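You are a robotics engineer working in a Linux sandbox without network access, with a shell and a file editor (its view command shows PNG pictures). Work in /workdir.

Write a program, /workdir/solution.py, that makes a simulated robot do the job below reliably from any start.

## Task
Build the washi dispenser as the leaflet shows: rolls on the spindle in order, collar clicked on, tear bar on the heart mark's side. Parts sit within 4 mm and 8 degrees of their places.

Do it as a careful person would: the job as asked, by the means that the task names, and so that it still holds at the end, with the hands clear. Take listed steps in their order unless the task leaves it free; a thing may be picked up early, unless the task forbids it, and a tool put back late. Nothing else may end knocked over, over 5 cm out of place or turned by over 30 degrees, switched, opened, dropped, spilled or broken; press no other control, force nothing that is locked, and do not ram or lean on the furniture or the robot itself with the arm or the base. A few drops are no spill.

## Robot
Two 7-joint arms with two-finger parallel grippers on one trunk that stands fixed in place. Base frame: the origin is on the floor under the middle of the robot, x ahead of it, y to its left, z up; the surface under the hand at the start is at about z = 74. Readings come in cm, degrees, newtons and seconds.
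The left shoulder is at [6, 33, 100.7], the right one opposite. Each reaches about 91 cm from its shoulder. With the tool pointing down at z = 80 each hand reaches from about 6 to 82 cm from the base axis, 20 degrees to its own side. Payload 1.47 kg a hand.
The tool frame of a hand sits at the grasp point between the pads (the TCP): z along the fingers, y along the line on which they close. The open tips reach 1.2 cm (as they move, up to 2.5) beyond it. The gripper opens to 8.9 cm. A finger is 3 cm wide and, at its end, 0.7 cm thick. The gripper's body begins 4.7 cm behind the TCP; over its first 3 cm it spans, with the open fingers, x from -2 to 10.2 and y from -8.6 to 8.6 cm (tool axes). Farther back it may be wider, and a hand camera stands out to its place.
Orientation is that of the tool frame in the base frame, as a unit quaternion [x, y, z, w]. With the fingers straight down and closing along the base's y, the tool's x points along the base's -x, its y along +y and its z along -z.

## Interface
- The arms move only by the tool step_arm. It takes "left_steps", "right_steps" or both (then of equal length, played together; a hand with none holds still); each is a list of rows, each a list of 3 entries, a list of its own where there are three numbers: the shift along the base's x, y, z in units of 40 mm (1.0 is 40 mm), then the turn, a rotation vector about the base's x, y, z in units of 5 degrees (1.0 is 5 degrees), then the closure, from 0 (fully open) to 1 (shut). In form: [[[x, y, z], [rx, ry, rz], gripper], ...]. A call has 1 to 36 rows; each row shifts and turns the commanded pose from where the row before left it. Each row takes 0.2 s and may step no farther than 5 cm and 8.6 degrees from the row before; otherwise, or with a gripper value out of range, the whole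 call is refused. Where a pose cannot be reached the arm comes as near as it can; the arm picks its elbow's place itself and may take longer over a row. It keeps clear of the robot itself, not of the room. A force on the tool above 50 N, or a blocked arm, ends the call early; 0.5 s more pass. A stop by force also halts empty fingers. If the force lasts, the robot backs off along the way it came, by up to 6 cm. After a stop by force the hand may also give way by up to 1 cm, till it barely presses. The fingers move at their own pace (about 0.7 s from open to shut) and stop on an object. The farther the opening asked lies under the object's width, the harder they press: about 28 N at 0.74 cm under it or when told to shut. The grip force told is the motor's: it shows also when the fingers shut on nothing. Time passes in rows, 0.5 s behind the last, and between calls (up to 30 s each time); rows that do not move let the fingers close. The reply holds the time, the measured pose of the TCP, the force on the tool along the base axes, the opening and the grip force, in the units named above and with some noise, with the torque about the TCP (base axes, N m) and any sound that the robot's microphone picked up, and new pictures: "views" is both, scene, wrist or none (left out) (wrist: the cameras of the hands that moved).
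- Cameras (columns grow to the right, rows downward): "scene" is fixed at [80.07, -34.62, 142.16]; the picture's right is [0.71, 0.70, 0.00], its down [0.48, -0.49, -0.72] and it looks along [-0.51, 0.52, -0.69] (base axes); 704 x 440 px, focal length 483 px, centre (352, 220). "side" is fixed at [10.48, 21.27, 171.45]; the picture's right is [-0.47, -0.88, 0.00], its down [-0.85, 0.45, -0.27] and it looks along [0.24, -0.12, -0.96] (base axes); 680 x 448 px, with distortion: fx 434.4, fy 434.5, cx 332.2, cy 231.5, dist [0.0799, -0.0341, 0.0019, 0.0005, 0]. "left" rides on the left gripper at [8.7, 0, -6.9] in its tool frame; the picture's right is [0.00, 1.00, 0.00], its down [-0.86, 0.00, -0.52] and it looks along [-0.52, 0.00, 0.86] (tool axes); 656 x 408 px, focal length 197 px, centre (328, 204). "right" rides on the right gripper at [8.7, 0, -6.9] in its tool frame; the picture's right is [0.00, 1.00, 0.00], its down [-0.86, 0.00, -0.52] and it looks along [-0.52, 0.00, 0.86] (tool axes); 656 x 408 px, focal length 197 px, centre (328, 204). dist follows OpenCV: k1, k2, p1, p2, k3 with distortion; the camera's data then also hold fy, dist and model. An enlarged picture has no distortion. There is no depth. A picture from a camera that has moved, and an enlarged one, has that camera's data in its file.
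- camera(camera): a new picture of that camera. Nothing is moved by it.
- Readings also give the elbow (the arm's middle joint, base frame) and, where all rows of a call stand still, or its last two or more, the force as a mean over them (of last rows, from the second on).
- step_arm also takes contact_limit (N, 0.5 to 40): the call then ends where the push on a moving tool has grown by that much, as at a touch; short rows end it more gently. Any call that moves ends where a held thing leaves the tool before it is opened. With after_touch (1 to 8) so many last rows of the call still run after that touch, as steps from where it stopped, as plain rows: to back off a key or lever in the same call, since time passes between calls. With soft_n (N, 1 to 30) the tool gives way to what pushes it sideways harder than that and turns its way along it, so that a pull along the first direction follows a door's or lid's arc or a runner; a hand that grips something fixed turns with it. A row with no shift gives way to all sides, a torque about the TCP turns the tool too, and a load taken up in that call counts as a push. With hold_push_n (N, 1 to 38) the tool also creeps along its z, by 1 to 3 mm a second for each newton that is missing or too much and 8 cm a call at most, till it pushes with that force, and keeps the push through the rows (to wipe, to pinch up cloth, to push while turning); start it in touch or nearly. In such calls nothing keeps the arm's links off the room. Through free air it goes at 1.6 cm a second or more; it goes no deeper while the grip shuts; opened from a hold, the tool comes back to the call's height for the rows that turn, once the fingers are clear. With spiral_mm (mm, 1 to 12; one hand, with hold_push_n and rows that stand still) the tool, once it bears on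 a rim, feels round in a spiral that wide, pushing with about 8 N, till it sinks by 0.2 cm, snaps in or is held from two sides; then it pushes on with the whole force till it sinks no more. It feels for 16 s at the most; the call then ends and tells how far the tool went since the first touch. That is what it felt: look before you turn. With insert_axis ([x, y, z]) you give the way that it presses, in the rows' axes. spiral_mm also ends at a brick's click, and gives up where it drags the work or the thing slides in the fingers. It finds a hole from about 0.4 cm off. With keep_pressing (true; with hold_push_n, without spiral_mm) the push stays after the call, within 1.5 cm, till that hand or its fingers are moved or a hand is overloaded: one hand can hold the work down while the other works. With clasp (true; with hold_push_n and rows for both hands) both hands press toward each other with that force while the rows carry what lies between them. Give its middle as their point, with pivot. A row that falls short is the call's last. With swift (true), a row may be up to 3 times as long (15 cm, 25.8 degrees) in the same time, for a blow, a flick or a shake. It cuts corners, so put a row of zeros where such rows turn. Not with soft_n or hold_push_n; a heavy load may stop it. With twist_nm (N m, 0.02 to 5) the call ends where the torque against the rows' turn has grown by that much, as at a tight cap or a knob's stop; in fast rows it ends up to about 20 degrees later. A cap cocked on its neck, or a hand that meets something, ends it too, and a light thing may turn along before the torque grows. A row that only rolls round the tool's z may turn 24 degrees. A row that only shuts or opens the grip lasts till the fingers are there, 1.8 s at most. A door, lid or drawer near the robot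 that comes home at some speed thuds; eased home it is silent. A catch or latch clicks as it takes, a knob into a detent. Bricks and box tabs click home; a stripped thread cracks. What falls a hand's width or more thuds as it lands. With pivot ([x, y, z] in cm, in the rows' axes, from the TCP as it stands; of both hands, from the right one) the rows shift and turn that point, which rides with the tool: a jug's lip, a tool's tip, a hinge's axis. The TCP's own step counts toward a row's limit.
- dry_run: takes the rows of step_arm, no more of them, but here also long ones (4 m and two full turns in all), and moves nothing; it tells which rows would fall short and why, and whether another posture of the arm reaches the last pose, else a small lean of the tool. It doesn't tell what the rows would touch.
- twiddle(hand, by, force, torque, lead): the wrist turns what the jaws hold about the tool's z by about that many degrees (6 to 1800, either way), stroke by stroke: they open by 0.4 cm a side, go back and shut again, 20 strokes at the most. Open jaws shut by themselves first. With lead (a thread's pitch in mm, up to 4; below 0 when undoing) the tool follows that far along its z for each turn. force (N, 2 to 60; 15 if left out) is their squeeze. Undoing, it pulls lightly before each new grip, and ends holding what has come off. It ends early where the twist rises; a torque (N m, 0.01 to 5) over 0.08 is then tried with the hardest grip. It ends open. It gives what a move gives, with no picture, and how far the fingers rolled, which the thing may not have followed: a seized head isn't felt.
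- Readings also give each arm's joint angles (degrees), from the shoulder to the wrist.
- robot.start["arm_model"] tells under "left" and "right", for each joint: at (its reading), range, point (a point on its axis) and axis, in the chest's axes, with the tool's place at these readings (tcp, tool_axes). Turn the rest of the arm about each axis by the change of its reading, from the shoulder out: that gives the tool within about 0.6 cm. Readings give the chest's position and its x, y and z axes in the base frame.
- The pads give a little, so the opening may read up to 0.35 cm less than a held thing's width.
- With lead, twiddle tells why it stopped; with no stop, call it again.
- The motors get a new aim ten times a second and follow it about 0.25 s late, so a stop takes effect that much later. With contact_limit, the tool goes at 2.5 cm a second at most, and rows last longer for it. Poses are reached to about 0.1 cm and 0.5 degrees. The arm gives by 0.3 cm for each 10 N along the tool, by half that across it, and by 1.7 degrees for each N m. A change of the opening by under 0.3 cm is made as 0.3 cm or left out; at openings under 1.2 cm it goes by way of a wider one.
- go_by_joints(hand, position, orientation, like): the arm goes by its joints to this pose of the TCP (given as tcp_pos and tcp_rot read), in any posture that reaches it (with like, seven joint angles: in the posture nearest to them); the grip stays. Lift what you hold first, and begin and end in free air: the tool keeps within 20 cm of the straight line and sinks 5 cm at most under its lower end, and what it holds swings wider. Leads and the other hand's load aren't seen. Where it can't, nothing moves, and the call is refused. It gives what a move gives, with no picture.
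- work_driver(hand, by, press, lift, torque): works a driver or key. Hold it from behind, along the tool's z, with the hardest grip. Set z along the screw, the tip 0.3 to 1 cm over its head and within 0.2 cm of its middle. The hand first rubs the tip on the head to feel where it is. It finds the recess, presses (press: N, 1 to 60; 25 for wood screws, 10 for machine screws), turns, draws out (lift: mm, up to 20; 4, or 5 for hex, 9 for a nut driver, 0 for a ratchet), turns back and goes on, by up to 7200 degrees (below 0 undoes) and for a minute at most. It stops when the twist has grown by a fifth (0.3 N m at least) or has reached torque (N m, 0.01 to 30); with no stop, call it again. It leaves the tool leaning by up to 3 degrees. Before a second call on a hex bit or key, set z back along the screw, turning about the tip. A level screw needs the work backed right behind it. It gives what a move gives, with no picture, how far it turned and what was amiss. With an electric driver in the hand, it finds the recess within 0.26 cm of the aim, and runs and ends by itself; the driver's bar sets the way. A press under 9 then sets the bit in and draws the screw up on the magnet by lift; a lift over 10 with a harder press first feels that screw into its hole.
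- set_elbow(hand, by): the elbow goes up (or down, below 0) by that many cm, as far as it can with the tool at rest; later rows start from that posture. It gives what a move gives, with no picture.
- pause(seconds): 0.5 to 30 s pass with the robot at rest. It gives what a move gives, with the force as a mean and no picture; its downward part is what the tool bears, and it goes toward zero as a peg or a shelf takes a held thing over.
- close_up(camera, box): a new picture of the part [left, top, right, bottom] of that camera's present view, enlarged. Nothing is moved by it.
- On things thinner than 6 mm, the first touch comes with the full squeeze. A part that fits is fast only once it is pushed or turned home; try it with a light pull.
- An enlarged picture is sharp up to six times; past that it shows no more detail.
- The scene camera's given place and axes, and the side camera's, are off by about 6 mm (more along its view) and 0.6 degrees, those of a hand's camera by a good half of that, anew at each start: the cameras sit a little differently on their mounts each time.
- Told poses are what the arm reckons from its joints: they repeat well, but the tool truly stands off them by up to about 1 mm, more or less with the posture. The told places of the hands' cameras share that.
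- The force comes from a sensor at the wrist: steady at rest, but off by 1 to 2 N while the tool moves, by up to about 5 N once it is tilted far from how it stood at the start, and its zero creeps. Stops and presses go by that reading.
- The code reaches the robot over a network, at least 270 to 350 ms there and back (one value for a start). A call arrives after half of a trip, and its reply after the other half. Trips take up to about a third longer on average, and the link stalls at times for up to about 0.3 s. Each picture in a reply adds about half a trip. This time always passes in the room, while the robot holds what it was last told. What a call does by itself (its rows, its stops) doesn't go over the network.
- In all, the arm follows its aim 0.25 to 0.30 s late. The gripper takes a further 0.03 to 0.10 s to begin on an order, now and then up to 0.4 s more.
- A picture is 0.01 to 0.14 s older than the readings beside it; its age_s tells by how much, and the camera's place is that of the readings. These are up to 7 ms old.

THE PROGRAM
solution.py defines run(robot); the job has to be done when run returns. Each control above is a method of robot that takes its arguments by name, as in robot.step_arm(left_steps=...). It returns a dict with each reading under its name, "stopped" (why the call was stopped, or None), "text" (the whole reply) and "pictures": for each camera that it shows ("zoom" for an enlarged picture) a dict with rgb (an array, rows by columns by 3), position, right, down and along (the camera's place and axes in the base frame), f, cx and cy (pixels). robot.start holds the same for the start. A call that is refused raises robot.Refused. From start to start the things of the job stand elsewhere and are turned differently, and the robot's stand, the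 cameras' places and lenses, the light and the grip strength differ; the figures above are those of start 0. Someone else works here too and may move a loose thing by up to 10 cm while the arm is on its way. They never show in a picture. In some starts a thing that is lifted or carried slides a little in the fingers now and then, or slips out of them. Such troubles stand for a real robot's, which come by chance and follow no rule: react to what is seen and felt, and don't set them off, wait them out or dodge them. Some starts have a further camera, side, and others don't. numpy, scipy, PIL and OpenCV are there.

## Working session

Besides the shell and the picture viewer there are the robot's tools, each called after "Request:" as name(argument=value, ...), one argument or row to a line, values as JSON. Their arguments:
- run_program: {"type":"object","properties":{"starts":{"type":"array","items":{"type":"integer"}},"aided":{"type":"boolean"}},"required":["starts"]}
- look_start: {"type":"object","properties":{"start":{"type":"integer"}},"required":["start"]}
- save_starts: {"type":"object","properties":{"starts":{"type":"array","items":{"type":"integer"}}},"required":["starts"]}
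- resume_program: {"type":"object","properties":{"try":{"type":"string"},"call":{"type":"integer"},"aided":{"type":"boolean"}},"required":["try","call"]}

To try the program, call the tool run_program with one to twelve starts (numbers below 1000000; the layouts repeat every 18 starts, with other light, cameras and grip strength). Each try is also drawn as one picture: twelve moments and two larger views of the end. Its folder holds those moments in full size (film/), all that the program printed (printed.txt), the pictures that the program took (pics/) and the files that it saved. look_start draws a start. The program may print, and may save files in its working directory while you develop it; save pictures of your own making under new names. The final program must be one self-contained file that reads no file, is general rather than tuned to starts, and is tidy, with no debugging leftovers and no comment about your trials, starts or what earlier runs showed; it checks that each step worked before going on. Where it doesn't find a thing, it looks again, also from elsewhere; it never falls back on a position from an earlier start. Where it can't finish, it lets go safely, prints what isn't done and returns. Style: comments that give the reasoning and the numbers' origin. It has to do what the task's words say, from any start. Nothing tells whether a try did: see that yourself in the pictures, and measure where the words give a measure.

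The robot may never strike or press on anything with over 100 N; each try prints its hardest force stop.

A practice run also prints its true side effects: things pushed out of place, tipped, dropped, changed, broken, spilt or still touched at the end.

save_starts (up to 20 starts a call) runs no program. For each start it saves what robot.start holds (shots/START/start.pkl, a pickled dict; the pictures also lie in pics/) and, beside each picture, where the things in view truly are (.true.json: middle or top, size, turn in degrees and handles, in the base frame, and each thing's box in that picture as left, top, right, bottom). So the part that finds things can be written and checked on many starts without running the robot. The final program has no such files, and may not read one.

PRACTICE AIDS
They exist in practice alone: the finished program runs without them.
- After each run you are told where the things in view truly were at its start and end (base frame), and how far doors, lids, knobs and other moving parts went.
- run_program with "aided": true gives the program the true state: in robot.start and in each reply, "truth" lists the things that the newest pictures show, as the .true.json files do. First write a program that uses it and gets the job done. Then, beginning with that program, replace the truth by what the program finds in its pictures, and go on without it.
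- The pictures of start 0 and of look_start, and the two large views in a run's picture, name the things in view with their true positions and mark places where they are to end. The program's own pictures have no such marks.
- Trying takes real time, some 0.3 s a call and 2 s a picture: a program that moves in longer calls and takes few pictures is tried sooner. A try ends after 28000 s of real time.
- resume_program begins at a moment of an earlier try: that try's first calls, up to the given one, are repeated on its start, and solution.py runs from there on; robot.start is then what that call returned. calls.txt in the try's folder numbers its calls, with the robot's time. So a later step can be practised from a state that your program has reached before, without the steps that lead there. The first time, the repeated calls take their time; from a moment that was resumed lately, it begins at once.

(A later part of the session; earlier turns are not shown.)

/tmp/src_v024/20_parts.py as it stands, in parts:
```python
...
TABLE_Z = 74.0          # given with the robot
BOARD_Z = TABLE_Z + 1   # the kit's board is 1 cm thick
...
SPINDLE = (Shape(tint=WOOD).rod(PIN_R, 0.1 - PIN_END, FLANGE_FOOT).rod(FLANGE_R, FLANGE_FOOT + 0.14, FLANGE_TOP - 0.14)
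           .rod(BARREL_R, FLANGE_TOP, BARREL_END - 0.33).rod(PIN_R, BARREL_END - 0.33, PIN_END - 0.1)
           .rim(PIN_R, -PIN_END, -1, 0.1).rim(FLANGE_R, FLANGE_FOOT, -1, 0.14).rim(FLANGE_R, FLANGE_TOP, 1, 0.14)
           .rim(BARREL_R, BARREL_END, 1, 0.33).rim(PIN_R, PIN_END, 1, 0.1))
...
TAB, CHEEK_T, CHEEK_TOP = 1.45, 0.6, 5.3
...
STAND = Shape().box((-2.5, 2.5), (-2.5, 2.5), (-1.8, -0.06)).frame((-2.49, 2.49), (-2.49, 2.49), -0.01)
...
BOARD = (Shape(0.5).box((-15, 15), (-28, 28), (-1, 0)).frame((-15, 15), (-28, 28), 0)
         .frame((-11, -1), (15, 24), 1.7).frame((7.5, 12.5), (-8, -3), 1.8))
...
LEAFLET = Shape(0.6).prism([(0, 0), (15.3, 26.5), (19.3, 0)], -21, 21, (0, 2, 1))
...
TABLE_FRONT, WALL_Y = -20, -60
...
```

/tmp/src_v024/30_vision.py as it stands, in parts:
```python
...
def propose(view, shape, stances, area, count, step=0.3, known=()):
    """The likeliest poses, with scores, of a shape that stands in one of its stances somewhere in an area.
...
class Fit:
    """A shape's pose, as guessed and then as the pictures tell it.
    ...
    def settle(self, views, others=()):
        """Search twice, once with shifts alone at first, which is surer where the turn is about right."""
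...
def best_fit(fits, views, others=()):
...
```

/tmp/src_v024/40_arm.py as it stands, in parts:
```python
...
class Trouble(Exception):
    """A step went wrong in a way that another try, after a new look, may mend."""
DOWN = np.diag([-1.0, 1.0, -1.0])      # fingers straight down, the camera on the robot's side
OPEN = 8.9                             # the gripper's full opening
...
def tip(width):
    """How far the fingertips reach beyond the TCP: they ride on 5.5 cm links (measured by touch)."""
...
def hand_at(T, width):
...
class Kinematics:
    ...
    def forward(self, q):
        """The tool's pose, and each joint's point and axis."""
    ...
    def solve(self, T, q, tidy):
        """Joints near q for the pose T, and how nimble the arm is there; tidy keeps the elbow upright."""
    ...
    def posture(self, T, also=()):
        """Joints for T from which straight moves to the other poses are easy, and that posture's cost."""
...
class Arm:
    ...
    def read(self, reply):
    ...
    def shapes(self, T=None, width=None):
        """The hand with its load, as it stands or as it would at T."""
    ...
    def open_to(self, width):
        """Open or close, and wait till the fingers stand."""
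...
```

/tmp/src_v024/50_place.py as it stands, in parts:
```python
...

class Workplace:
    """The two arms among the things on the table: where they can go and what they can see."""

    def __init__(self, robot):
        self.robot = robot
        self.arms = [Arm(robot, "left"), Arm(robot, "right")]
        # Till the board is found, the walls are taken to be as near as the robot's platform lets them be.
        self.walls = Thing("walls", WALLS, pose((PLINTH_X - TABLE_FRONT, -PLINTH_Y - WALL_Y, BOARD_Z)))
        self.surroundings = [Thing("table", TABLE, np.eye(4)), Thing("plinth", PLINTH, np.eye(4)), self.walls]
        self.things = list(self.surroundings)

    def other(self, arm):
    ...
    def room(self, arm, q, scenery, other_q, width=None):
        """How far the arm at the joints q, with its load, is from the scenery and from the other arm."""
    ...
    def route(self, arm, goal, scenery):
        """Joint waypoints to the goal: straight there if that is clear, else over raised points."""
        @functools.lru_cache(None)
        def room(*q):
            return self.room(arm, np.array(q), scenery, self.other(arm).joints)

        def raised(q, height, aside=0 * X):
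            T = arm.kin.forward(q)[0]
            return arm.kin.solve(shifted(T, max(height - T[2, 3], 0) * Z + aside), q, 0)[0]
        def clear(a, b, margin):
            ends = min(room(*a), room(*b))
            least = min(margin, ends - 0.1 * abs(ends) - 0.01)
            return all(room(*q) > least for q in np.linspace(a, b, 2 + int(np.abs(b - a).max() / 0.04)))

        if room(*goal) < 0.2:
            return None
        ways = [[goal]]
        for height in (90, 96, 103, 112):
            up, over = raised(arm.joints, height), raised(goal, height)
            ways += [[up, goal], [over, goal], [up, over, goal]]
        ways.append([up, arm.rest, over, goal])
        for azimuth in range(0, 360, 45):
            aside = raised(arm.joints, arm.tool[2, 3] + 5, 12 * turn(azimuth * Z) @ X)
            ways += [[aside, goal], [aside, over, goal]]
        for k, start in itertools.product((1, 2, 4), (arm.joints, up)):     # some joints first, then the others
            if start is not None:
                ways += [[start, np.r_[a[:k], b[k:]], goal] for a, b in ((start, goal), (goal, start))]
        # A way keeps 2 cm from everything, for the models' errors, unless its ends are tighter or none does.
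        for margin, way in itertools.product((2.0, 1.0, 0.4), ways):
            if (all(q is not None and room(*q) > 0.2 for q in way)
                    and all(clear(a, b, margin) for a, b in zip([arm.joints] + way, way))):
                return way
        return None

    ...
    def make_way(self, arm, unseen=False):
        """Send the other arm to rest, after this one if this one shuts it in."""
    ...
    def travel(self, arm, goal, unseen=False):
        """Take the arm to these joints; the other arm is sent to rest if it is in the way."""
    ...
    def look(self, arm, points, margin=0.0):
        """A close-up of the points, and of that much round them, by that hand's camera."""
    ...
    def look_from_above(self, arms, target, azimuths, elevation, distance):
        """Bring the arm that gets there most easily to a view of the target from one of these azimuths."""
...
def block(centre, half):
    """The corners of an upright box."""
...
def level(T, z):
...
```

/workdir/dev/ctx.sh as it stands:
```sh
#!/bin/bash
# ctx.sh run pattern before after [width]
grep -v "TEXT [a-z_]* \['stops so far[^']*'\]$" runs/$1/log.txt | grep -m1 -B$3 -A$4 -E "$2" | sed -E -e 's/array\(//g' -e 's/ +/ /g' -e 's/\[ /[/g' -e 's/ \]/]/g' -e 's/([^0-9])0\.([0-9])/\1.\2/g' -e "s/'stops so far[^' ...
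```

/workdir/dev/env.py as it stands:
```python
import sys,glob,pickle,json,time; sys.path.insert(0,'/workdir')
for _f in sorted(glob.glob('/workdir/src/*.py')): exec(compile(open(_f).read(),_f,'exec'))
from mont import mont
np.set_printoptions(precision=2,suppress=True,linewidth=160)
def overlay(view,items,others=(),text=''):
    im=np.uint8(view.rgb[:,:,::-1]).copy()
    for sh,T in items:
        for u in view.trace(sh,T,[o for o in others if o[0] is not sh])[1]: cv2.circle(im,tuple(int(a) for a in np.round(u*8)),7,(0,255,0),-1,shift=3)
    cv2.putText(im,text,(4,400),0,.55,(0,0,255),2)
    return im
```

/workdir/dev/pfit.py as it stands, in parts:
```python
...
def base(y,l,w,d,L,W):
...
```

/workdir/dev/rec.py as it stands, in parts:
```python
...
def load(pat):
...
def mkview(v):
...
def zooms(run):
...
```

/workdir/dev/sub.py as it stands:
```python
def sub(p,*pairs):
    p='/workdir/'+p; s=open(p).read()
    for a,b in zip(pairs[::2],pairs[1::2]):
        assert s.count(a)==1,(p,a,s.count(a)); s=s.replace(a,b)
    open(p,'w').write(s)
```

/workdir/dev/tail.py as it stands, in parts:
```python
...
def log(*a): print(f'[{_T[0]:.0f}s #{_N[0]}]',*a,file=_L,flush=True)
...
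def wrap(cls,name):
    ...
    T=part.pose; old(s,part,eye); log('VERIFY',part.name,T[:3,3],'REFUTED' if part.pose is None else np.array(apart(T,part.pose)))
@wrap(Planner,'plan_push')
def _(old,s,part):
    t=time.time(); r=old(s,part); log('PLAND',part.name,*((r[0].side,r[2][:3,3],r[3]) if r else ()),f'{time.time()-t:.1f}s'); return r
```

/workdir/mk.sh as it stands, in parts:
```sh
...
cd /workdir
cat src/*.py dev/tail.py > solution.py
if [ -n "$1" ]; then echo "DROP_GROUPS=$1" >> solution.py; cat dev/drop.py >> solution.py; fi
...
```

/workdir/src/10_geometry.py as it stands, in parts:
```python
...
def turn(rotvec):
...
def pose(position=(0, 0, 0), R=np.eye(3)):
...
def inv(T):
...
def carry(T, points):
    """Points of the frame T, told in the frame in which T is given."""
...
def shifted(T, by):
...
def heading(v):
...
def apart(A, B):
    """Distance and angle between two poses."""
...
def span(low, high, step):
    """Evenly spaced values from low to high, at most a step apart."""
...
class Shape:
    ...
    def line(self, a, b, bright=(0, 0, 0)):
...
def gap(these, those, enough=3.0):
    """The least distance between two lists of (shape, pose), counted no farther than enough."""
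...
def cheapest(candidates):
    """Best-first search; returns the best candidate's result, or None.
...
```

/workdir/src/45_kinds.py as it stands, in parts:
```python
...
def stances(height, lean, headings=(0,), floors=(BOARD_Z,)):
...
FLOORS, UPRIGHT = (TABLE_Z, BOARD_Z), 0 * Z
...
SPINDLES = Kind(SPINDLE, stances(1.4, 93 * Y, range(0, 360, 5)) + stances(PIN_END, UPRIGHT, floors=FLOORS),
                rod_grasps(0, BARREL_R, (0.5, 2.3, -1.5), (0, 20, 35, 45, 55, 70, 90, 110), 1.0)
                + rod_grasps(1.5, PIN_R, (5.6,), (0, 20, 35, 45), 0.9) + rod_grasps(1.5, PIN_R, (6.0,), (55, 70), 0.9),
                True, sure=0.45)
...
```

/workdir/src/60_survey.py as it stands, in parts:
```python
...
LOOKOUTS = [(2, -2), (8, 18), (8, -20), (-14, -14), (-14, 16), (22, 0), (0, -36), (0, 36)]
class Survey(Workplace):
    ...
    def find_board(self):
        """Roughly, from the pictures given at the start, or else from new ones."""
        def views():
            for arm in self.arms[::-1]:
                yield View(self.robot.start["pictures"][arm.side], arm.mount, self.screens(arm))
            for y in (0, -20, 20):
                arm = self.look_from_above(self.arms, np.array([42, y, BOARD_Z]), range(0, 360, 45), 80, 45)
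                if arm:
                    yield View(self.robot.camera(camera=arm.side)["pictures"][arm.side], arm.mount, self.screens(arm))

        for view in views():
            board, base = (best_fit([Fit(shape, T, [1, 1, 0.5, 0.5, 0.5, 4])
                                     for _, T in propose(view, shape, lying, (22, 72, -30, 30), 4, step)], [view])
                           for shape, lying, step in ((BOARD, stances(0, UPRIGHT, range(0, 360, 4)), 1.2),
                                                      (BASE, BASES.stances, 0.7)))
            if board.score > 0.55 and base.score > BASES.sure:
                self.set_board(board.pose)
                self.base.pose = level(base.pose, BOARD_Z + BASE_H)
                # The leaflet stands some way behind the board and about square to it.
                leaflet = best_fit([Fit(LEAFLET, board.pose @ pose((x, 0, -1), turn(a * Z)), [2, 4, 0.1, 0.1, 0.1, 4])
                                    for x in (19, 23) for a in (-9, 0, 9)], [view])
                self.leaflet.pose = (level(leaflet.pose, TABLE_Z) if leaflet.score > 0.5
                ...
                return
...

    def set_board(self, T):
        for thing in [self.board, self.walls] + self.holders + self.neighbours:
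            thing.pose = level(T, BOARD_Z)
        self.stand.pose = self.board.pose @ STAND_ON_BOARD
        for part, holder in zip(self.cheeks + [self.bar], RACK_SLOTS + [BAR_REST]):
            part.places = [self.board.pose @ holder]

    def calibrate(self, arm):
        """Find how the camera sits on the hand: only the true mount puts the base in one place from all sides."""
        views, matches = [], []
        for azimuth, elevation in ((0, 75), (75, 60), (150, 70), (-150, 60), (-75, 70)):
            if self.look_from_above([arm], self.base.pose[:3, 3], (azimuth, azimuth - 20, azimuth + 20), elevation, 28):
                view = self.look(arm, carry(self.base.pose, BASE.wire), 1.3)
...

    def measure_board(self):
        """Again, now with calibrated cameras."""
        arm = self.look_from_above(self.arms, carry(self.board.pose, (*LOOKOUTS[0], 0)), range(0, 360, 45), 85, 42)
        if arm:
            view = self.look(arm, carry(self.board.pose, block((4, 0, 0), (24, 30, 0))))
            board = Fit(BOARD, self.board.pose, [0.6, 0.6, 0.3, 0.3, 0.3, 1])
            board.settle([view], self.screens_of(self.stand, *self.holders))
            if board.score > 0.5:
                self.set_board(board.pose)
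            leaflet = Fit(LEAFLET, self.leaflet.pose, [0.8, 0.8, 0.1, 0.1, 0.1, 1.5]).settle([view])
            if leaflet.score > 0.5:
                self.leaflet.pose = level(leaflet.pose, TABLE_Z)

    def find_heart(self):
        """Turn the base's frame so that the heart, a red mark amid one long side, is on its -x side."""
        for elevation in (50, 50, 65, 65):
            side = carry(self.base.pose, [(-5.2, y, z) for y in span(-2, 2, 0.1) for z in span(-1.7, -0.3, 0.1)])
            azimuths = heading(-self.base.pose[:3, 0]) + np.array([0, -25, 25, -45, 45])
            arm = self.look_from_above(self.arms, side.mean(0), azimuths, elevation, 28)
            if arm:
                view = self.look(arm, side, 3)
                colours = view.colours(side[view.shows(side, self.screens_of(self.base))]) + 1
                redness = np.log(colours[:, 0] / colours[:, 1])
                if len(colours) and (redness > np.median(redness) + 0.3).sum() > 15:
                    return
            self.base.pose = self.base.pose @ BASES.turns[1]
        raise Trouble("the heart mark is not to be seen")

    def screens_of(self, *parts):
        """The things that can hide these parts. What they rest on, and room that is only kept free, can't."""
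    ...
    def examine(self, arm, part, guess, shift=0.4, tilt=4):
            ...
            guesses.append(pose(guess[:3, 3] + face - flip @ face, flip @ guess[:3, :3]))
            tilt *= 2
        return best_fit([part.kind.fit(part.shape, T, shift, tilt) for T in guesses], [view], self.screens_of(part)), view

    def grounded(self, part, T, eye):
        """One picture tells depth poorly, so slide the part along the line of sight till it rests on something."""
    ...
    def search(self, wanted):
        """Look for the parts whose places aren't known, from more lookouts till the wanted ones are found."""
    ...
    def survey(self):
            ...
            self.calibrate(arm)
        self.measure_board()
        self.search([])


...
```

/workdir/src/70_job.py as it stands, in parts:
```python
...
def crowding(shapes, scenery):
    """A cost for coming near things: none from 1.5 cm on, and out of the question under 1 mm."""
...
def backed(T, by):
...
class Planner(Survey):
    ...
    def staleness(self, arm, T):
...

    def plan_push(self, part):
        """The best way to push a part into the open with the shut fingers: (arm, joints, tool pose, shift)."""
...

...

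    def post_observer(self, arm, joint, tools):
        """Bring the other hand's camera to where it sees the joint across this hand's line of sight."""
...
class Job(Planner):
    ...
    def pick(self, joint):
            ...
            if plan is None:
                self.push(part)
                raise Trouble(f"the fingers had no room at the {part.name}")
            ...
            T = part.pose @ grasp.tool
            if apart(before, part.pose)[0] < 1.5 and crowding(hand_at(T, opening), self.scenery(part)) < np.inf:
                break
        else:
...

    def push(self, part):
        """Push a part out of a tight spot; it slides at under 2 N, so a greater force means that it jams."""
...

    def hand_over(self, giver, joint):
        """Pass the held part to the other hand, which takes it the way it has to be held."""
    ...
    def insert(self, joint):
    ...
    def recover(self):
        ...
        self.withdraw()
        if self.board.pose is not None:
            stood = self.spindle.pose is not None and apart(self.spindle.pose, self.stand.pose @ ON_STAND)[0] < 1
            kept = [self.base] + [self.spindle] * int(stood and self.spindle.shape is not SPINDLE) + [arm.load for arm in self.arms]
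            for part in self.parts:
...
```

```bash
cd /workdir && sed -n 58,72p runs/025_start375/calls.txt | cut -c1-230; ls runs/025_start375/film; dev/ctx.sh 024_start375 'sight spindle' 12 0 190
```

```text
58 113.6 s step_arm
59 115.0 s step_arm
60 117.3 s step_arm
61 118.9 s step_arm
62 123.6 s go_by_joints
63 125.1 s go_by_joints
64 128.9 s go_by_joints
65 129.3 s close_up
66 129.9 s close_up
67 131.9 s step_arm
68 133.1 s step_arm
69 138.8 s step_arm
70 142.1 s go_by_joints
71 144.5 s go_by_joints
72 146.8 s go_by_joints
00_0s.png
01_28s.png
02_55s.png
03_82s.png
04_114s.png
05_147s.png
06_205s.png
07_279s.png
08_346s.png
09_439s.png
10_546s.png
11_659s.png
[96s #53] PLAN spindle right [26. 57. 1. 52. 18. 82. 58.] w 3.0 G [1.74 0. .5] [-.94 0. -.34] open 4.8 10.9s
[104s #54] swing right [61.26 3.06 84.07] [25. 57. 3. 52. 17. 82. 59.] dq 1.2
[104s #55] examine spindle .7 232 [58.91 4.76 76.68] [.81 -.58 -.04] d [.12 .59]
[106s #56] line right [60.66 3.51 82.17] err [-.11 .05 -.01] [.08 -.04 .09] F [-.1, .2, .2] w 4.75 
[109s #57] line right [59.43 4.39 78.47] err [-.01 -.05 -.01] [.07 -.01 -.05] F [.1, -.8, .0] w 4.75 
[112s #59] open right 2.0 -> 3.0 25.6 F [-.1, -.8, .0]
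[114s #60] line right [59.41 4.34 80.96] err [.03 -.05 .07] [-.01 -.02 .03] F [.2, -.1, -.5] w 3.0 
[116s #61] line right [59.41 4.34 84.96] err [-.01 -.03 .02] [-.07 .14 .03] F [-.2, -.1, -.8] w 3.0 
[116s #61] DROPS {'collar': .52, 'second cheek': .13, 'loaded': .72}
[121s #62] swing right [62.63 -9.24 96.03] [16. 22. 0. 135. -18. -48. 7.] dq .7
[122s #63] swing right [62.65 -9.25 85.77] [17. 40. 0. 130. -14. -61. 2.] dq .3
[126s #64] swing left [62.2 3.1 93.23] [18. 23. 2. 100. 40. 46. 95.] dq .3
[126s #66] sight spindle 2 .55 409 [-.15 .03 .15 .03 -1.55 .1] | host .66 198 [-.1 -.11 -.16 -.18 .04 .37] | obs [[.12, .18, 0.])] 
```

```bash
cd /workdir && ls runs/025_start375/o0[56]* && python3 mont.py v/a.png 3 640 runs/025_start375/o055_spindle.jpg runs/025_start375/o065_sight.jpg runs/025_start375/o066_sight.jpg
```

```text
runs/025_start375/o051_collar.jpg
runs/025_start375/o053_spindle.jpg
runs/025_start375/o055_spindle.jpg
runs/025_start375/o065_sight.jpg
runs/025_start375/o066_sight.jpg
```

View /workdir/v/a.png

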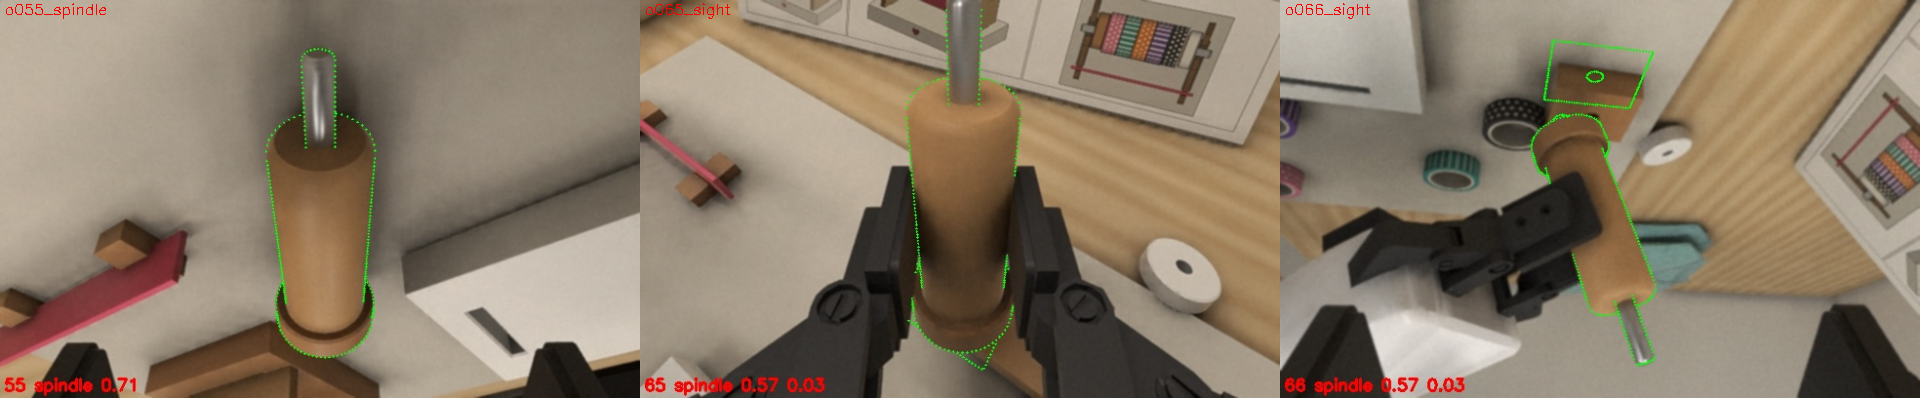

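```bash
cd /workdir && ls shots | head -30 | tr '\n' ' '; cat > dev/t375.py <<'EOF'
exec(open('/workdir/dev/rec.py').read())
st=pickle.load(open(sorted(glob.glob('shots/*/start.pkl'))[0],'rb'))
class Rb: start=st
job=Job(Rb); arm=job.arms[1]
job.set_board(pose((54.2,-3,75)))
R=[r for r in load('025_start375') if r['n'] in (55,65)]
part=R[0]['pose']; 
qa=np.radians([25,57,3,52,18,82,59]); Ta=arm.kin.forward(qa)[0]
Tg=pose((59.42,4.42,78.47),Ta[:3,:3]); hold=inv(Tg)@shifted(part,0.05*Z)
qa=arm.kin.solve(shifted(Tg,6.5*Z),qa,0)[0]; print(np.degrees(qa))
qb=np.radians([16,22,0,135,-16,-48,6])
for s in np.linspace(0,1,16):
    q=qa+s*(qb-qa); T=arm.kin.forward(q)[0]; P=T@hold
    print(f'{s:.2f}',T[:3,3],'lowest',carry(P,SPINDLE.wire)[carry(P,SPINDLE.wire)[:,2].argmin()],'gap stand %.1f board %.1f'%(gap([(SPINDLE,P)]+hand_at(T,3),[(STAND,job.stand.pose)],9),gap([(SPINDLE,P)]+hand_at(T,3),[(BOARD,job.board.pose)],9)))
EOF
python3 dev/t375.py
```

```text
0 1 10 11 12 13 14 15 16 17 2 3 300 302 308 4 5 6 7 8 9 [26.13 53.19  3.15 57.54 18.36 79.9  59.69]
0.00 [59.42  4.42 84.97] lowest [55.53  7.2  81.5 ] gap stand 6.7 board 6.5
0.07 [61.91  3.15 84.02] lowest [57.65  6.41 80.08] gap stand 5.6 board 5.1
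0.13 [64.2   1.74 83.38] lowest [60.36  4.89 78.95] gap stand 4.5 board 4.0
0.20 [66.26  0.26 83.05] lowest [62.56  2.75 78.15] gap stand 3.5 board 3.1
0.27 [68.04 -1.23 83.03] lowest [64.85  1.06 77.69] gap stand 3.4 board 2.7
0.33 [69.51 -2.67 83.29] lowest [66.87 -0.61 77.57] gap stand 3.2 board 2.6
0.40 [70.65 -4.01 83.82] lowest [68.59 -2.2  77.79] gap stand 2.2 board 2.6
0.47 [71.42 -5.22 84.59] lowest [69.97 -3.64 78.32] gap stand 2.2 board 2.4
0.53 [71.81 -6.27 85.57] lowest [71.   -4.92 79.13] gap stand 2.4 board 3.0
0.60 [71.8  -7.15 86.73] lowest [69.67 -5.49 79.98] gap stand 3.2 board 3.9
0.67 [71.38 -7.88 88.04] lowest [69.88 -6.63 81.05] gap stand 4.3 board 5.2
0.73 [70.55 -8.45 89.48] lowest [69.75 -7.45 82.33] gap stand 5.6 board 6.8
0.80 [69.3  -8.9  91.03] lowest [69.22 -8.08 83.81] gap stand 7.1 board 8.4
0.87 [67.64 -9.26 92.67] lowest [68.31 -8.55 85.47] gap stand 8.7 board 9.0
0.93 [65.59 -9.56 94.39] lowest [67.   -8.78 87.3 ] gap stand 9.0 board 9.0
1.00 [63.17 -9.87 96.19] lowest [64.53 -8.95 89.26] gap stand 9.0 board 9.0
```

```bash
cd /workdir && python3 mont.py v/a.png 3 640 runs/025_start380/o039_spindle.jpg runs/025_start380/o059_spindle.jpg runs/025_start380/o062_spindle.jpg runs/025_start380/o081_spindle.jpg $(ls runs/025_start370/r35*first* | tail -1) $(ls runs/025_start370/r31*first* | tail -1)
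```

```text
(no output)
```

View /workdir/v/a.png

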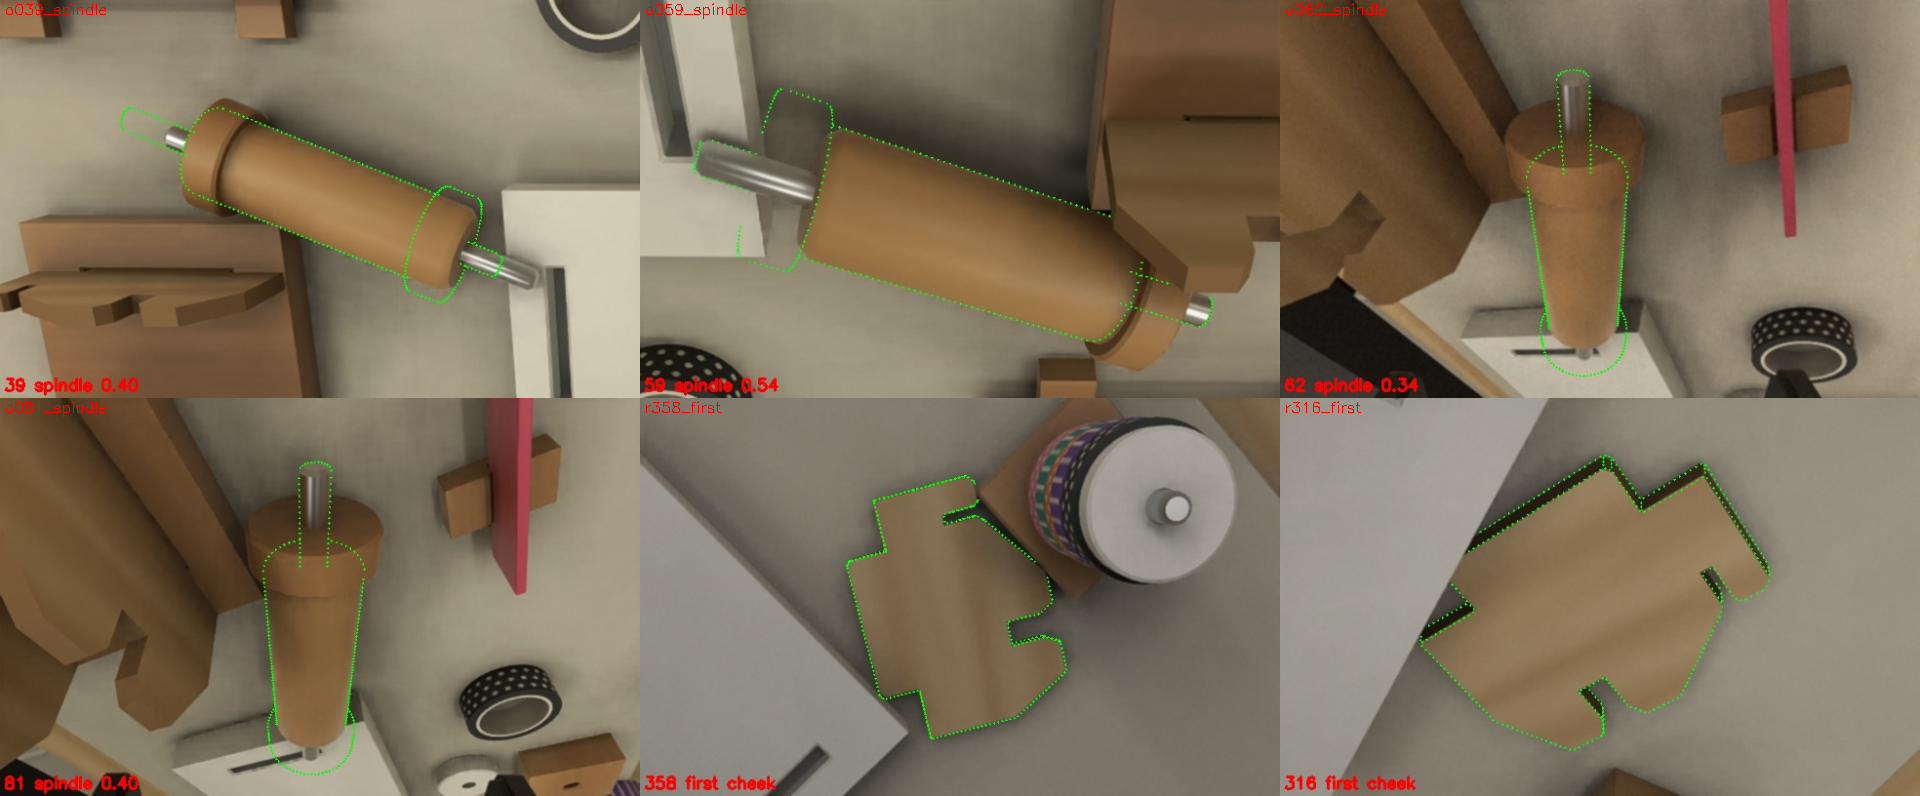

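```bash
cd /workdir && python3 - <<'EOF'
import re,sys
sys.path.insert(0,'dev')
from sub import sub
s=open('src/70_job.py').read()
a=s.index('    def plan_push'); b=s.index('    def post_observer')
s=s[:a]+'''    def plan_shift(self, part):
        """The best way to shift a part into the open with the shut fingers, from behind it or from on top of it.

        Returns the arm, its joints, the tool's pose at the start, the shift, and whether it is from behind.
        """
        scenery, middle = self.scenery(part), carry(part.pose, part.shape.middle)
        things, points = self.scenery(part, self.board, *self.surroundings), carry(part.pose, part.shape.wire) - middle

        @functools.lru_cache(None)
        def path(azimuth, length):
            by = length * turn(azimuth * Z) @ X
            gaps = [gap([(part.shape, shifted(part.pose, share * by + 0.15 * Z))], things, 4) for share in span(0, 1, 0.1)]
            # It ends well on the board, but can't be shifted up onto it.
            on_board = [(np.abs(carry(inv(self.board.pose), point)[:2]) < BOARD.wire.max(0)[:2] - margin).all()
                        for point, margin in ((middle, 0), (middle + by, 3))]
            if on_board[0] != on_board[1] or carry(inv(self.board.pose), middle + by)[0] < TABLE_FRONT + 6:
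                return np.inf
            return length / 4 + 6 / (0.5 + max(gaps[-1], 0)) + 10 * max(0, min(gaps[0], 0.3) - min(gaps))

        def candidate(arm, azimuth, length, yaw, behind):
            ahead = turn(azimuth * Z) @ X
            if behind:
                # The tips start 2 cm short of it, a millimetre over what it lies on, flat side first if they can.
                start = ((points @ ahead).min() - 2) * ahead + (points[:, 2].min() + 0.1) * Z
                yield abs(np.cos(np.radians(yaw)))
            else:
                # The rubber tips hold a plate better than the board does, but only one that lies flat.
                start = CHEEK_T / 2 * Z
                yield np.inf if part.kind.round else 2 + 100 * (1 - abs(part.pose[2, 1]))
            T, by = pose(middle + start + tip(0) * Z, turn((azimuth + yaw) * Z) @ DOWN), (length + behind) * ahead
            yield path(azimuth, length) + 3 * self.staleness(arm, shifted(T, by))
            stroke = [shifted(T, share * by + 0.3 * Z) for share in span(0, 1, 0.2)]
            yield crowding([shape for there in stroke for shape in hand_at(there, 0)], scenery)
            q, cost = arm.kin.posture(backed(T, 6), (T, shifted(T, by)))
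            yield cost
            yield 0 if self.room(arm, q, self.scenery(), self.other(arm).rest, OPEN) > 0.6 else np.inf
            return arm, q, T, by, behind

        cases = itertools.product(self.arms, range(0, 360, 15), (4, 7, 10, 14), range(0, 360, 45), (True, False))
        return cheapest(candidate(*case) for case in cases)

'''+s[b:]
a=s.index('    def push'); b=s.index('    def hand_over')
s=s[:a]+'''    def shift(self, part):
        """Shift a part out of a tight spot."""
        plan = self.plan_shift(part)
        if plan is None:
            return
        arm, q, T, by, behind = plan
        self.tried.append((arm, shifted(T, by)))
        self.make_way(arm)
        self.travel(arm, q)
        arm.open_to(0)
        if behind:
            arm.line(T, 0.2, contact_limit=4)
            arm.line(shifted(arm.aim, by), 0.4, contact_limit=6)       # a part slides at under 1 N; more is a jam
        else:
            arm.line(shifted(T, -1.0 * Z), 0.2, contact_limit=4)
            arm.line(shifted(arm.aim, by), 0.4, hold_push_n=7)
            arm.aim = arm.tool
        part.pose = shifted(part.pose, (arm.tool - T)[:3, 3] * (1, 1, 0))
        arm.line(shifted(arm.tool, 5 * Z), 0.5)
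        arm.open_to(OPEN)

'''+s[b:]
s=s.replace('self.push(part)','self.shift(part)')
open('src/70_job.py','w').write(s)
sub('dev/tail.py',"@wrap(Planner,'plan_push')","@wrap(Planner,'plan_shift')","r[2][:3,3],r[3]) if r else ()","r[2][:3,3],r[3],r[4]) if r else ()")

sub('src/70_job.py','''            if apart(before, part.pose)[0] < 1.5 and crowding(hand_at(T, opening), self.scenery(part)) < np.inf:
''','''            distance, turning = apart(before, part.pose)
            if distance < 1.5 and turning < 20 and crowding(hand_at(T, opening), self.scenery(part)) < np.inf:
''',
'''        if self.board.pose is not None:
            stood =''','''        if self.board.pose is not None:
            self.follow_board()
            stood =''')

sub('src/60_survey.py','''            tilt *= 2
''','''            tilt *= 2
        elif part.kind is SPINDLES:
            guesses.append(guess @ pose(R=turn(180 * X)))       # most of its outline also fits end for end
''',
'''        for thing in [self.board, self.walls] + self.holders + self.neighbours:
            thing.pose = level(T, BOARD_Z)
''','''        for thing in [self.board, *self.holders]:
            thing.pose = level(T, BOARD_Z)
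''',
'''            part.places = [self.board.pose @ holder]

''','''            part.places = [self.board.pose @ holder]

    def set_surroundings(self):
        for thing in [self.walls, *self.neighbours]:
            thing.pose = self.board.pose

''',
'''                self.set_board(board.pose)
                self.base.pose''','''                self.set_board(board.pose)
                self.set_surroundings()
                self.base.pose''',
'''            if leaflet.score > 0.5:
                self.leaflet.pose = level(leaflet.pose, TABLE_Z)
''','''            if leaflet.score > 0.5:
                self.leaflet.pose = level(leaflet.pose, TABLE_Z)
''')
s=open('src/60_survey.py').read()
a=s.index('    def measure_board'); b=s.index('    def find_heart')
s=s[:a]+'''    def measure_board(self):
        """Again, with calibrated cameras, and farther round if the board isn't where it was."""
        arm = self.look_from_above(self.arms, carry(self.board.pose, (*LOOKOUTS[0], 0)), range(0, 360, 45), 85, 42)
        if arm is None:
            raise Trouble("the board can't be looked at from above")
        view = self.look(arm, carry(self.board.pose, block((4, 0, 0), (24, 30, 0))))
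        screens, (x, y, _) = self.screens_of(self.stand, *self.holders), self.board.pose[:3, 3]
        board = Fit(BOARD, self.board.pose, [0.6, 0.6, 0.3, 0.3, 0.3, 1]).settle([view], screens)
        if board.score < 0.5:
            lying = stances(0, UPRIGHT, heading(self.board.pose[:3, 0]) + span(-30, 30, 3))
            board = best_fit([Fit(BOARD, T, [1, 1, 0.3, 0.3, 0.3, 3])
                              for _, T in propose(view, BOARD, lying, (x - 12, x + 12, y - 12, y + 12), 4, 1.0)], [view])
        if board.score > 0.5:
            self.set_board(board.pose)
        leaflet = Fit(LEAFLET, self.leaflet.pose, [0.8, 0.8, 0.1, 0.1, 0.1, 1.5]).settle([view])
        if leaflet.score > 0.5:
            self.leaflet.pose = level(leaflet.pose, TABLE_Z)

    def follow_board(self):
        """The board is loose too. If it has been moved, what lies on it has gone along."""
        before = self.board.pose
        self.measure_board()
        distance, turning = apart(before, self.board.pose)
        if distance > 0.5 or turning > 1:
            for part in set(self.parts) - {arm.load for arm in self.arms}:
                part.pose, part.last = (None if T is None else self.board.pose @ inv(before) @ T
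                                        for T in (part.pose, part.last))

'''+s[b:]
s=s.replace('''        self.measure_board()
        self.search([])''','''        self.measure_board()
        self.set_surroundings()
        self.search([])''')
open('src/60_survey.py','w').write(s)

sub('src/50_place.py','''        def room(*q):
            return self.room(arm, np.array(q), scenery, self.other(arm).joints)
''','''        def room(*q):
            # The joints run out of step on the way, which tells most on the hand: it keeps 2.5 times as far off.
            hand = gap(arm.shapes(arm.kin.forward(np.array(q))[0]), things, 6) / 2.5
            return min(hand, self.room(arm, np.array(q), scenery, self.other(arm).joints))
''','''            ends = min(room(*a), room(*b))
            least = min(margin, ends - 0.1 * abs(ends) - 0.01)
            return all(room(*q) > least for q in np.linspace(a, b, 2 + int(np.abs(b - a).max() / 0.04)))

        if room(*goal) < 0.2:
            return None
''','''            # An end may be tighter than the margin, but the room has to grow on the way from there.
            ends = [(end, room(*end) - 0.1 * abs(room(*end)) - 0.01) for end in (a, b)]
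            return all(room(*q) > min(margin, *(tight + margin * np.abs(q - end).max() for end, tight in ends))
                       for q in np.linspace(a, b, 2 + int(np.abs(b - a).max() / 0.04)))

        things = self.scenery()
        if room(*goal) < 0.1:
            return None
''','''        # A way keeps 2 cm from everything, for the models' errors, unless its ends are tighter or none does.
        for margin, way in itertools.product((2.0, 1.0, 0.4), ways):
            if (all(q is not None and room(*q) > 0.2 for q in way)''','''        # A way keeps 2 cm from everything, for the models' errors, unless none does.
        for margin, way in itertools.product((2.0, 1.2, 0.7, 0.3), ways):
            if (all(q is not None and room(*q) > 0.1 for q in way)''')
EOF
cat dev/st.py | head -20; cat > dev/t375b.py <<'EOF'
exec(open('/workdir/dev/t375.py').read().split('for s in')[0])
job.set_surroundings(); job.leaflet.pose=pose((74,-3,74)); job.base.pose=pose((49.2,-3,77))
arm.joints=qa; arm.tool=arm.kin.forward(qa)[0]; arm.width=3; arm.load=job.spindle; arm.hold=hold; job.arms[0].joints=job.arms[0].rest
goal=np.radians([18,40,0,131,-13,-61,2]); goal=arm.kin.solve(pose((62.62,-9.27,85.74),arm.kin.forward(goal)[0][:3,:3]),goal,0)[0]
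t=time.time(); way=job.route(arm,goal,job.scenery()); print(time.time()-t)
for a,b in zip([qa]+way,way):
    print(arm.kin.forward(b)[0][:3,3],[round(float(gap(arm.shapes(arm.kin.forward(q)[0]),job.scenery(),9)),1) for q in np.linspace(a,b,10)])
EOF
python3 dev/t375b.py
```

```text
# slides in the fingers and low scores, from the records
exec(open('/workdir/dev/rec.py').read())
import collections
R=load(sys.argv[1]); S=collections.defaultdict(list)
for r in R:
    if r['what']!='sight': continue
    nm=r['name'].split()[-1]+('' if r['hostname']!='base' or r['name']!='spindle' else '*')
    S[nm,bool(r['held'])].append(r['score'])
    if r['held']:
        T=r['views'][0]['tools'][r['views'][0]['side']][0]; d=T[:3,:3].T@(r['pose']-r['guess'])[:3,3]; a=apart(r['pose'],r['guess'])[1]
        if np.linalg.norm(d)>.42 or a>4: print('slide',r['run'],r['n'],r['name'],d,round(a,1),np.array(r['score']))
for k,v in S.items(): print(k,len(v),'min',np.min(v,0),'med',np.median(v,0))
[26.13 53.19  3.15 57.54 18.36 79.9  59.69]
0.48376893997192383
[50.93 12.91 89.97] [4.5, 5.1, 5.7, 6.3, 6.8, 7.1, 7.3, 8.2, 9.0, 9.0]
[ 62.62  -9.27 112.  ] [9.0, 8.9, 9.0, 9.0, 9.0, 9.0, 9.0, 9.0, 9.0, 9.0]
[62.62 -9.27 85.74] [9.0, 9.0, 9.0, 9.0, 9.0, 9.0, 9.0, 8.0, 5.0, 2.1]
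```

```bash
cd /workdir && python3 - <<'EOF'
import sys
sys.path.insert(0,'dev')
from sub import sub
sub('src/50_place.py','''            up, over = raised(arm.joints, height), raised(goal, height)
            ways += [[up, goal], [over, goal], [up, over, goal]]
''','''            up, half, over = (raised(q, height) for q in (arm.joints, (arm.joints + goal) / 2, goal))
            ways += [[up, goal], [over, goal], [up, over, goal], [half, over, goal], [up, half, over, goal]]
''')
EOF
python3 dev/t375b.py; sed -n '/def route/,/def rise/p' src/50_place.py
```

```text
[26.13 53.19  3.15 57.54 18.36 79.9  59.69]
0.5774776935577393
[71.81 -5.21 96.  ] [4.5, 4.8, 5.1, 6.0, 7.3, 7.7, 8.2, 8.3, 8.6, 9.0]
[62.62 -9.27 96.  ] [9.0, 8.4, 8.3, 8.0, 8.1, 8.6, 9.0, 9.0, 9.0, 9.0]
[62.62 -9.27 85.74] [9.0, 9.0, 9.0, 9.0, 7.8, 6.7, 5.6, 4.4, 3.2, 2.1]
    def route(self, arm, goal, scenery):
        """Joint waypoints to the goal: straight there if that is clear, else over raised points."""
        @functools.lru_cache(None)
        def room(*q):
            # The joints run out of step on the way, which tells most on the hand: it keeps 2.5 times as far off.
            hand = gap(arm.shapes(arm.kin.forward(np.array(q))[0]), things, 6) / 2.5
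            return min(hand, self.room(arm, np.array(q), scenery, self.other(arm).joints))

        def raised(q, height, aside=0 * X):
            T = arm.kin.forward(q)[0]
            return arm.kin.solve(shifted(T, max(height - T[2, 3], 0) * Z + aside), q, 0)[0]

        def clear(a, b, margin):
            # An end may be tighter than the margin, but the room has to grow on the way from there.
            ends = [(end, room(*end) - 0.1 * abs(room(*end)) - 0.01) for end in (a, b)]
            return all(room(*q) > min(margin, *(tight + margin * np.abs(q - end).max() for end, tight in ends))
                       for q in np.linspace(a, b, 2 + int(np.abs(b - a).max() / 0.04)))

        things = self.scenery()
        if room(*goal) < 0.1:
            return None
        ways = [[goal]]
        for height in (90, 96, 103, 112):
            up, half, over = (raised(q, height) for q in (arm.joints, (arm.joints + goal) / 2, goal))
            ways += [[up, goal], [over, goal], [up, over, goal], [half, over, goal], [up, half, over, goal]]
        ways.append([up, arm.rest, over, goal])
        for azimuth in range(0, 360, 45):
            aside = raised(arm.joints, arm.tool[2, 3] + 5, 12 * turn(azimuth * Z) @ X)
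            ways += [[aside, goal], [aside, over, goal]]
        for k, start in itertools.product((1, 2, 4), (arm.joints, up)):     # some joints first, then the others
            if start is not None:
                ways += [[start, np.r_[a[:k], b[k:]], goal] for a, b in ((start, goal), (goal, start))]
        # A way keeps 2 cm from everything, for the models' errors, unless none does.
        for margin, way in itertools.product((2.0, 1.2, 0.7, 0.3), ways):
            if (all(q is not None and room(*q) > 0.1 for q in way)
                    and all(clear(a, b, margin) for a, b in zip([arm.joints] + way, way))):
                return way
        return None

    def rise(self, arm):
```

```bash
cd /workdir && python3 - <<'EOF'
s=open('src/50_place.py').read()
a=s.index('    def route'); b=s.index('    def rise')
s=s[:a]+'''    def route(self, arm, goal, scenery):
        """Joint waypoints to the goal: straight there if that is clear, else over raised points."""
        @functools.lru_cache(None)
        def room(*q):
            """The room of the whole arm, and that of the hand with its load."""
            return np.array([self.room(arm, np.array(q), scenery, self.other(arm).joints),
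                             gap(arm.shapes(arm.kin.forward(np.array(q))[0]), things, 6)])

        def raised(q, height, aside=0 * X):
            T = arm.kin.forward(q)[0]
            return arm.kin.solve(shifted(T, max(height - T[2, 3], 0) * Z + aside), q, 0)[0]

        def clear(q, margins):
            # The ends may be tighter than the margins, but the room has to grow on the way from there.
            near_ends = [room(*end) - 0.1 * np.abs(room(*end)) - 0.01 + margins * np.abs(q - end).max()
                         for end in (arm.joints, goal)]
            return (room(*q) > np.min([margins, *near_ends], axis=0)).all()

        things = self.scenery()
        if room(*goal)[0] < 0.2:
            return None
        ways = [[goal]]
        for height in (90, 96, 103, 112):
            up, half, over = (raised(q, height) for q in (arm.joints, (arm.joints + goal) / 2, goal))
            ways += [[up, goal], [over, goal], [up, over, goal], [half, over, goal], [up, half, over, goal]]
        ways.append([up, arm.rest, over, goal])
        for azimuth in range(0, 360, 45):
            aside = raised(arm.joints, arm.tool[2, 3] + 5, 12 * turn(azimuth * Z) @ X)
            ways += [[aside, goal], [aside, over, goal]]
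        for k, start in itertools.product((1, 2, 4), (arm.joints, up)):     # some joints first, then the others
            if start is not None:
                ways += [[start, np.r_[a[:k], b[k:]], goal] for a, b in ((start, goal), (goal, start))]
        ways = [way for way in ways if all(q is not None for q in way)]
        for margins, way in itertools.product(MARGINS, ways):
            if all(clear(q, margins) for q in way) and all(
                    clear(q, margins) for a, b in zip([arm.joints] + way, way)
                    for q in np.linspace(a, b, 2 + int(np.abs(b - a).max() / 0.04))):
                return way
        return None

'''+s[b:]
s=s.replace('''

class Workplace:''','''
# How far a way keeps the arm, and the hand, from everything; less where no way does. The models are good to about
# 1 cm, but in mid-swing the joints need not keep in step, and 3 degrees at the elbow move the hand by over 2 cm.
MARGINS = np.array([(2, 5), (0.8, 5), (1, 3), (0.5, 1.5), (0.25, 0.25)])


class Workplace:''')
open('src/50_place.py','w').write(s)
open('dev/tail.py','a').write('''@wrap(Workplace,'route')
def _(old,s,arm,goal,scenery):
    t=time.time(); w=old(s,arm,goal,scenery)
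    if w is None: log('ROUTE none',arm.side,f'{time.time()-t:.1f}s')
    elif np.abs(goal-arm.joints).max()>.02:
        Q=[q for a,b in zip([arm.joints]+w,w) for q in np.linspace(a,b,12)]; far=[q for q in Q if min(np.abs(q-arm.joints).max(),np.abs(q-goal).max())>.5]
        log('ROUTE',arm.side,arm.load.name if arm.load else '-',len(w),'top',round(max(arm.kin.forward(q)[0][2,3] for q in Q)),'mid',round(min([9]+[gap(arm.shapes(arm.kin.forward(q)[0]),s.scenery(),9) for q in far]),1),f'{time.time()-t:.1f}s')
    return w
@wrap(Survey,'measure_board')
def _(old,s):
    T=s.board.pose; old(s); log('BOARD',s.board.pose[:3,3],np.array(apart(T,s.board.pose)))
''')
EOF
python3 dev/t375b.py
cat > dev/t375c.py <<'EOF'
exec(open('/workdir/dev/rec.py').read())
R=[r for r in load('025_start375') if r['what']=='tiles']
print(len(R)); Z_=zooms('025_start375'); print([ (k,v[-14:]) for k,v in Z_.items() if 70<k<100])
EOF
python3 dev/t375c.py | cut -c1-600
```

```text
[26.13 53.19  3.15 57.54 18.36 79.9  59.69]
0.564180850982666
[71.81 -5.21 96.  ] [4.5, 4.8, 5.1, 6.0, 7.3, 7.7, 8.2, 8.3, 8.6, 9.0]
[62.62 -9.27 96.  ] [9.0, 8.4, 8.3, 8.0, 8.1, 8.6, 9.0, 9.0, 9.0, 9.0]
[62.62 -9.27 85.74] [9.0, 9.0, 9.0, 9.0, 7.8, 6.7, 5.6, 4.4, 3.2, 2.1]
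6
[(73, 's/093_zoom.png'), (74, 's/095_zoom.png'), (75, 's/096_zoom.png'), (76, 's/097_zoom.png'), (77, 's/098_zoom.png'), (78, 's/099_zoom.png'), (79, 's/100_zoom.png'), (80, 's/101_zoom.png'), (81, 's/102_zoom.png'), (82, 's/103_zoom.png'), (83, 's/105_zoom.png'), (84, 's/106_zoom.png'), (85, 's/107_zoom.png'), (86, 's/108_zoom.png'), (87, 's/109_zoom.png'), (88, 's/110_zoom.png'), (89, 's/112_zoom.png'), (90, 's/113_zoom.png'), (91, 's/114_zoom.png'), (92, 's/115_zoom.png'), (93, 's/116_zoom.png'), (94, 's/117_zoom.png'), (95, 's/118_zoom.png'), (96, 's/120_zoom.png'), (98, 's/122_zoom.png')]
```

```bash
cd /workdir && python3 - <<'EOF'
import sys
sys.path.insert(0,'dev')
from sub import sub
sub('src/60_survey.py','''        screens, (x, y, _) = self.screens_of(self.stand, *self.holders), self.board.pose[:3, 3]
        board = Fit(BOARD, self.board.pose, [0.6, 0.6, 0.3, 0.3, 0.3, 1]).settle([view], screens)
        if board.score < 0.5:
            lying = stances(0, UPRIGHT, heading(self.board.pose[:3, 0]) + span(-30, 30, 3))
            board = best_fit([Fit(BOARD, T, [1, 1, 0.3, 0.3, 0.3, 3])
                              for _, T in propose(view, BOARD, lying, (x - 12, x + 12, y - 12, y + 12), 4, 1.0)], [view])
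''','''        (x, y, _), lying = self.board.pose[:3, 3], stances(0, UPRIGHT, heading(self.board.pose[:3, 0]) + span(-30, 30, 2))
        guesses = [T for _, T in propose(view, BOARD, lying, (x - 12, x + 12, y - 12, y + 12), 3, 0.8)]
        board = best_fit([Fit(BOARD, T, [0.6, 0.6, 0.3, 0.3, 0.3, 1]) for T in [self.board.pose] + guesses], [view],
                         self.screens_of(self.stand, *self.holders))
''','"""Again, with calibrated cameras, and farther round if the board isn\'t where it was."""','"""Again, with calibrated cameras: where it was, and as far round as it may have been moved."""')
EOF
cat > dev/tboard.py <<'EOF'
exec(open('/workdir/dev/rec.py').read())
import re
st=pickle.load(open(sorted(glob.glob('shots/*/start.pkl'))[0],'rb'))
class Rb: start=st
rnd=np.random.default_rng(1)
for run in ['025_start375','025_start370','025_start374','025_start369','025_start380','021_start318','021_start326']:
    R=load(run); r=R[0]; Z_=zooms(run); n=max(k for k in Z_ if k<r['n']); f=Z_[n]; j=json.load(open(f[:-4]+'.json'))
    if run.endswith('375'): print(j.keys())
    p=dict(r['view']['pic']); p['rgb']=cv2.imread(f)[:,:,::-1]; p['f']=j['f']; p['cx']=j['cx']; p['cy']=j['cy']
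    for k in ('position','right','down','along'): p[k]=j[k]
    v=mkview({**r['view'],'pic':p})
    true=[T for rr in R if rr['what']=='tiles' for n_,T in rr['things'] if n_=='board'][0]
    out=[]
    for k in range(3):
        job=Job(Rb); job.set_board(true@pose((*rnd.uniform(-8,8,2)*(k>0),0),turn(rnd.uniform(-12,12)*(k>0)*Z))); job.leaflet.pose=true@pose((19,0,-1))
        job.look_from_above=lambda *a:job.arms[0]; job.look=lambda *a:v
        t=time.time(); job.measure_board(); out.append((np.round(apart(true,job.board.pose),2).tolist(),round(time.time()-t,1)))
    print(run,out)
EOF
python3 dev/tboard.py
```

```text
dict_keys(['position', 'right', 'down', 'along', 'f', 'cx', 'cy', 'age_s'])
025_start375 [([0.0, 0.0], 1.2), ([0.0, 0.0], 1.3), ([0.0, 0.0], 1.3)]
025_start370 [([0.0, 0.0], 1.2), ([0.0, 0.0], 1.3), ([0.0, 0.0], 1.2)]
025_start374 [([0.0, 0.0], 1.2), ([0.0, 0.0], 1.2), ([0.0, 0.0], 1.1)]
025_start369 [([0.0, 0.0], 1.2), ([0.0, 0.0], 1.1), ([0.0, 0.0], 1.2)]
025_start380 [([0.0, 0.0], 1.3), ([0.0, 0.0], 1.3), ([0.0, 0.0], 1.2)]
021_start318 [([0.0, 0.0], 1.2), ([0.0, 0.0], 1.2), ([0.0, 0.0], 1.2)]
021_start326 [([0.0, 0.0], 1.2), ([0.0, 0.0], 1.2), ([0.0, 0.0], 1.2)]
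```

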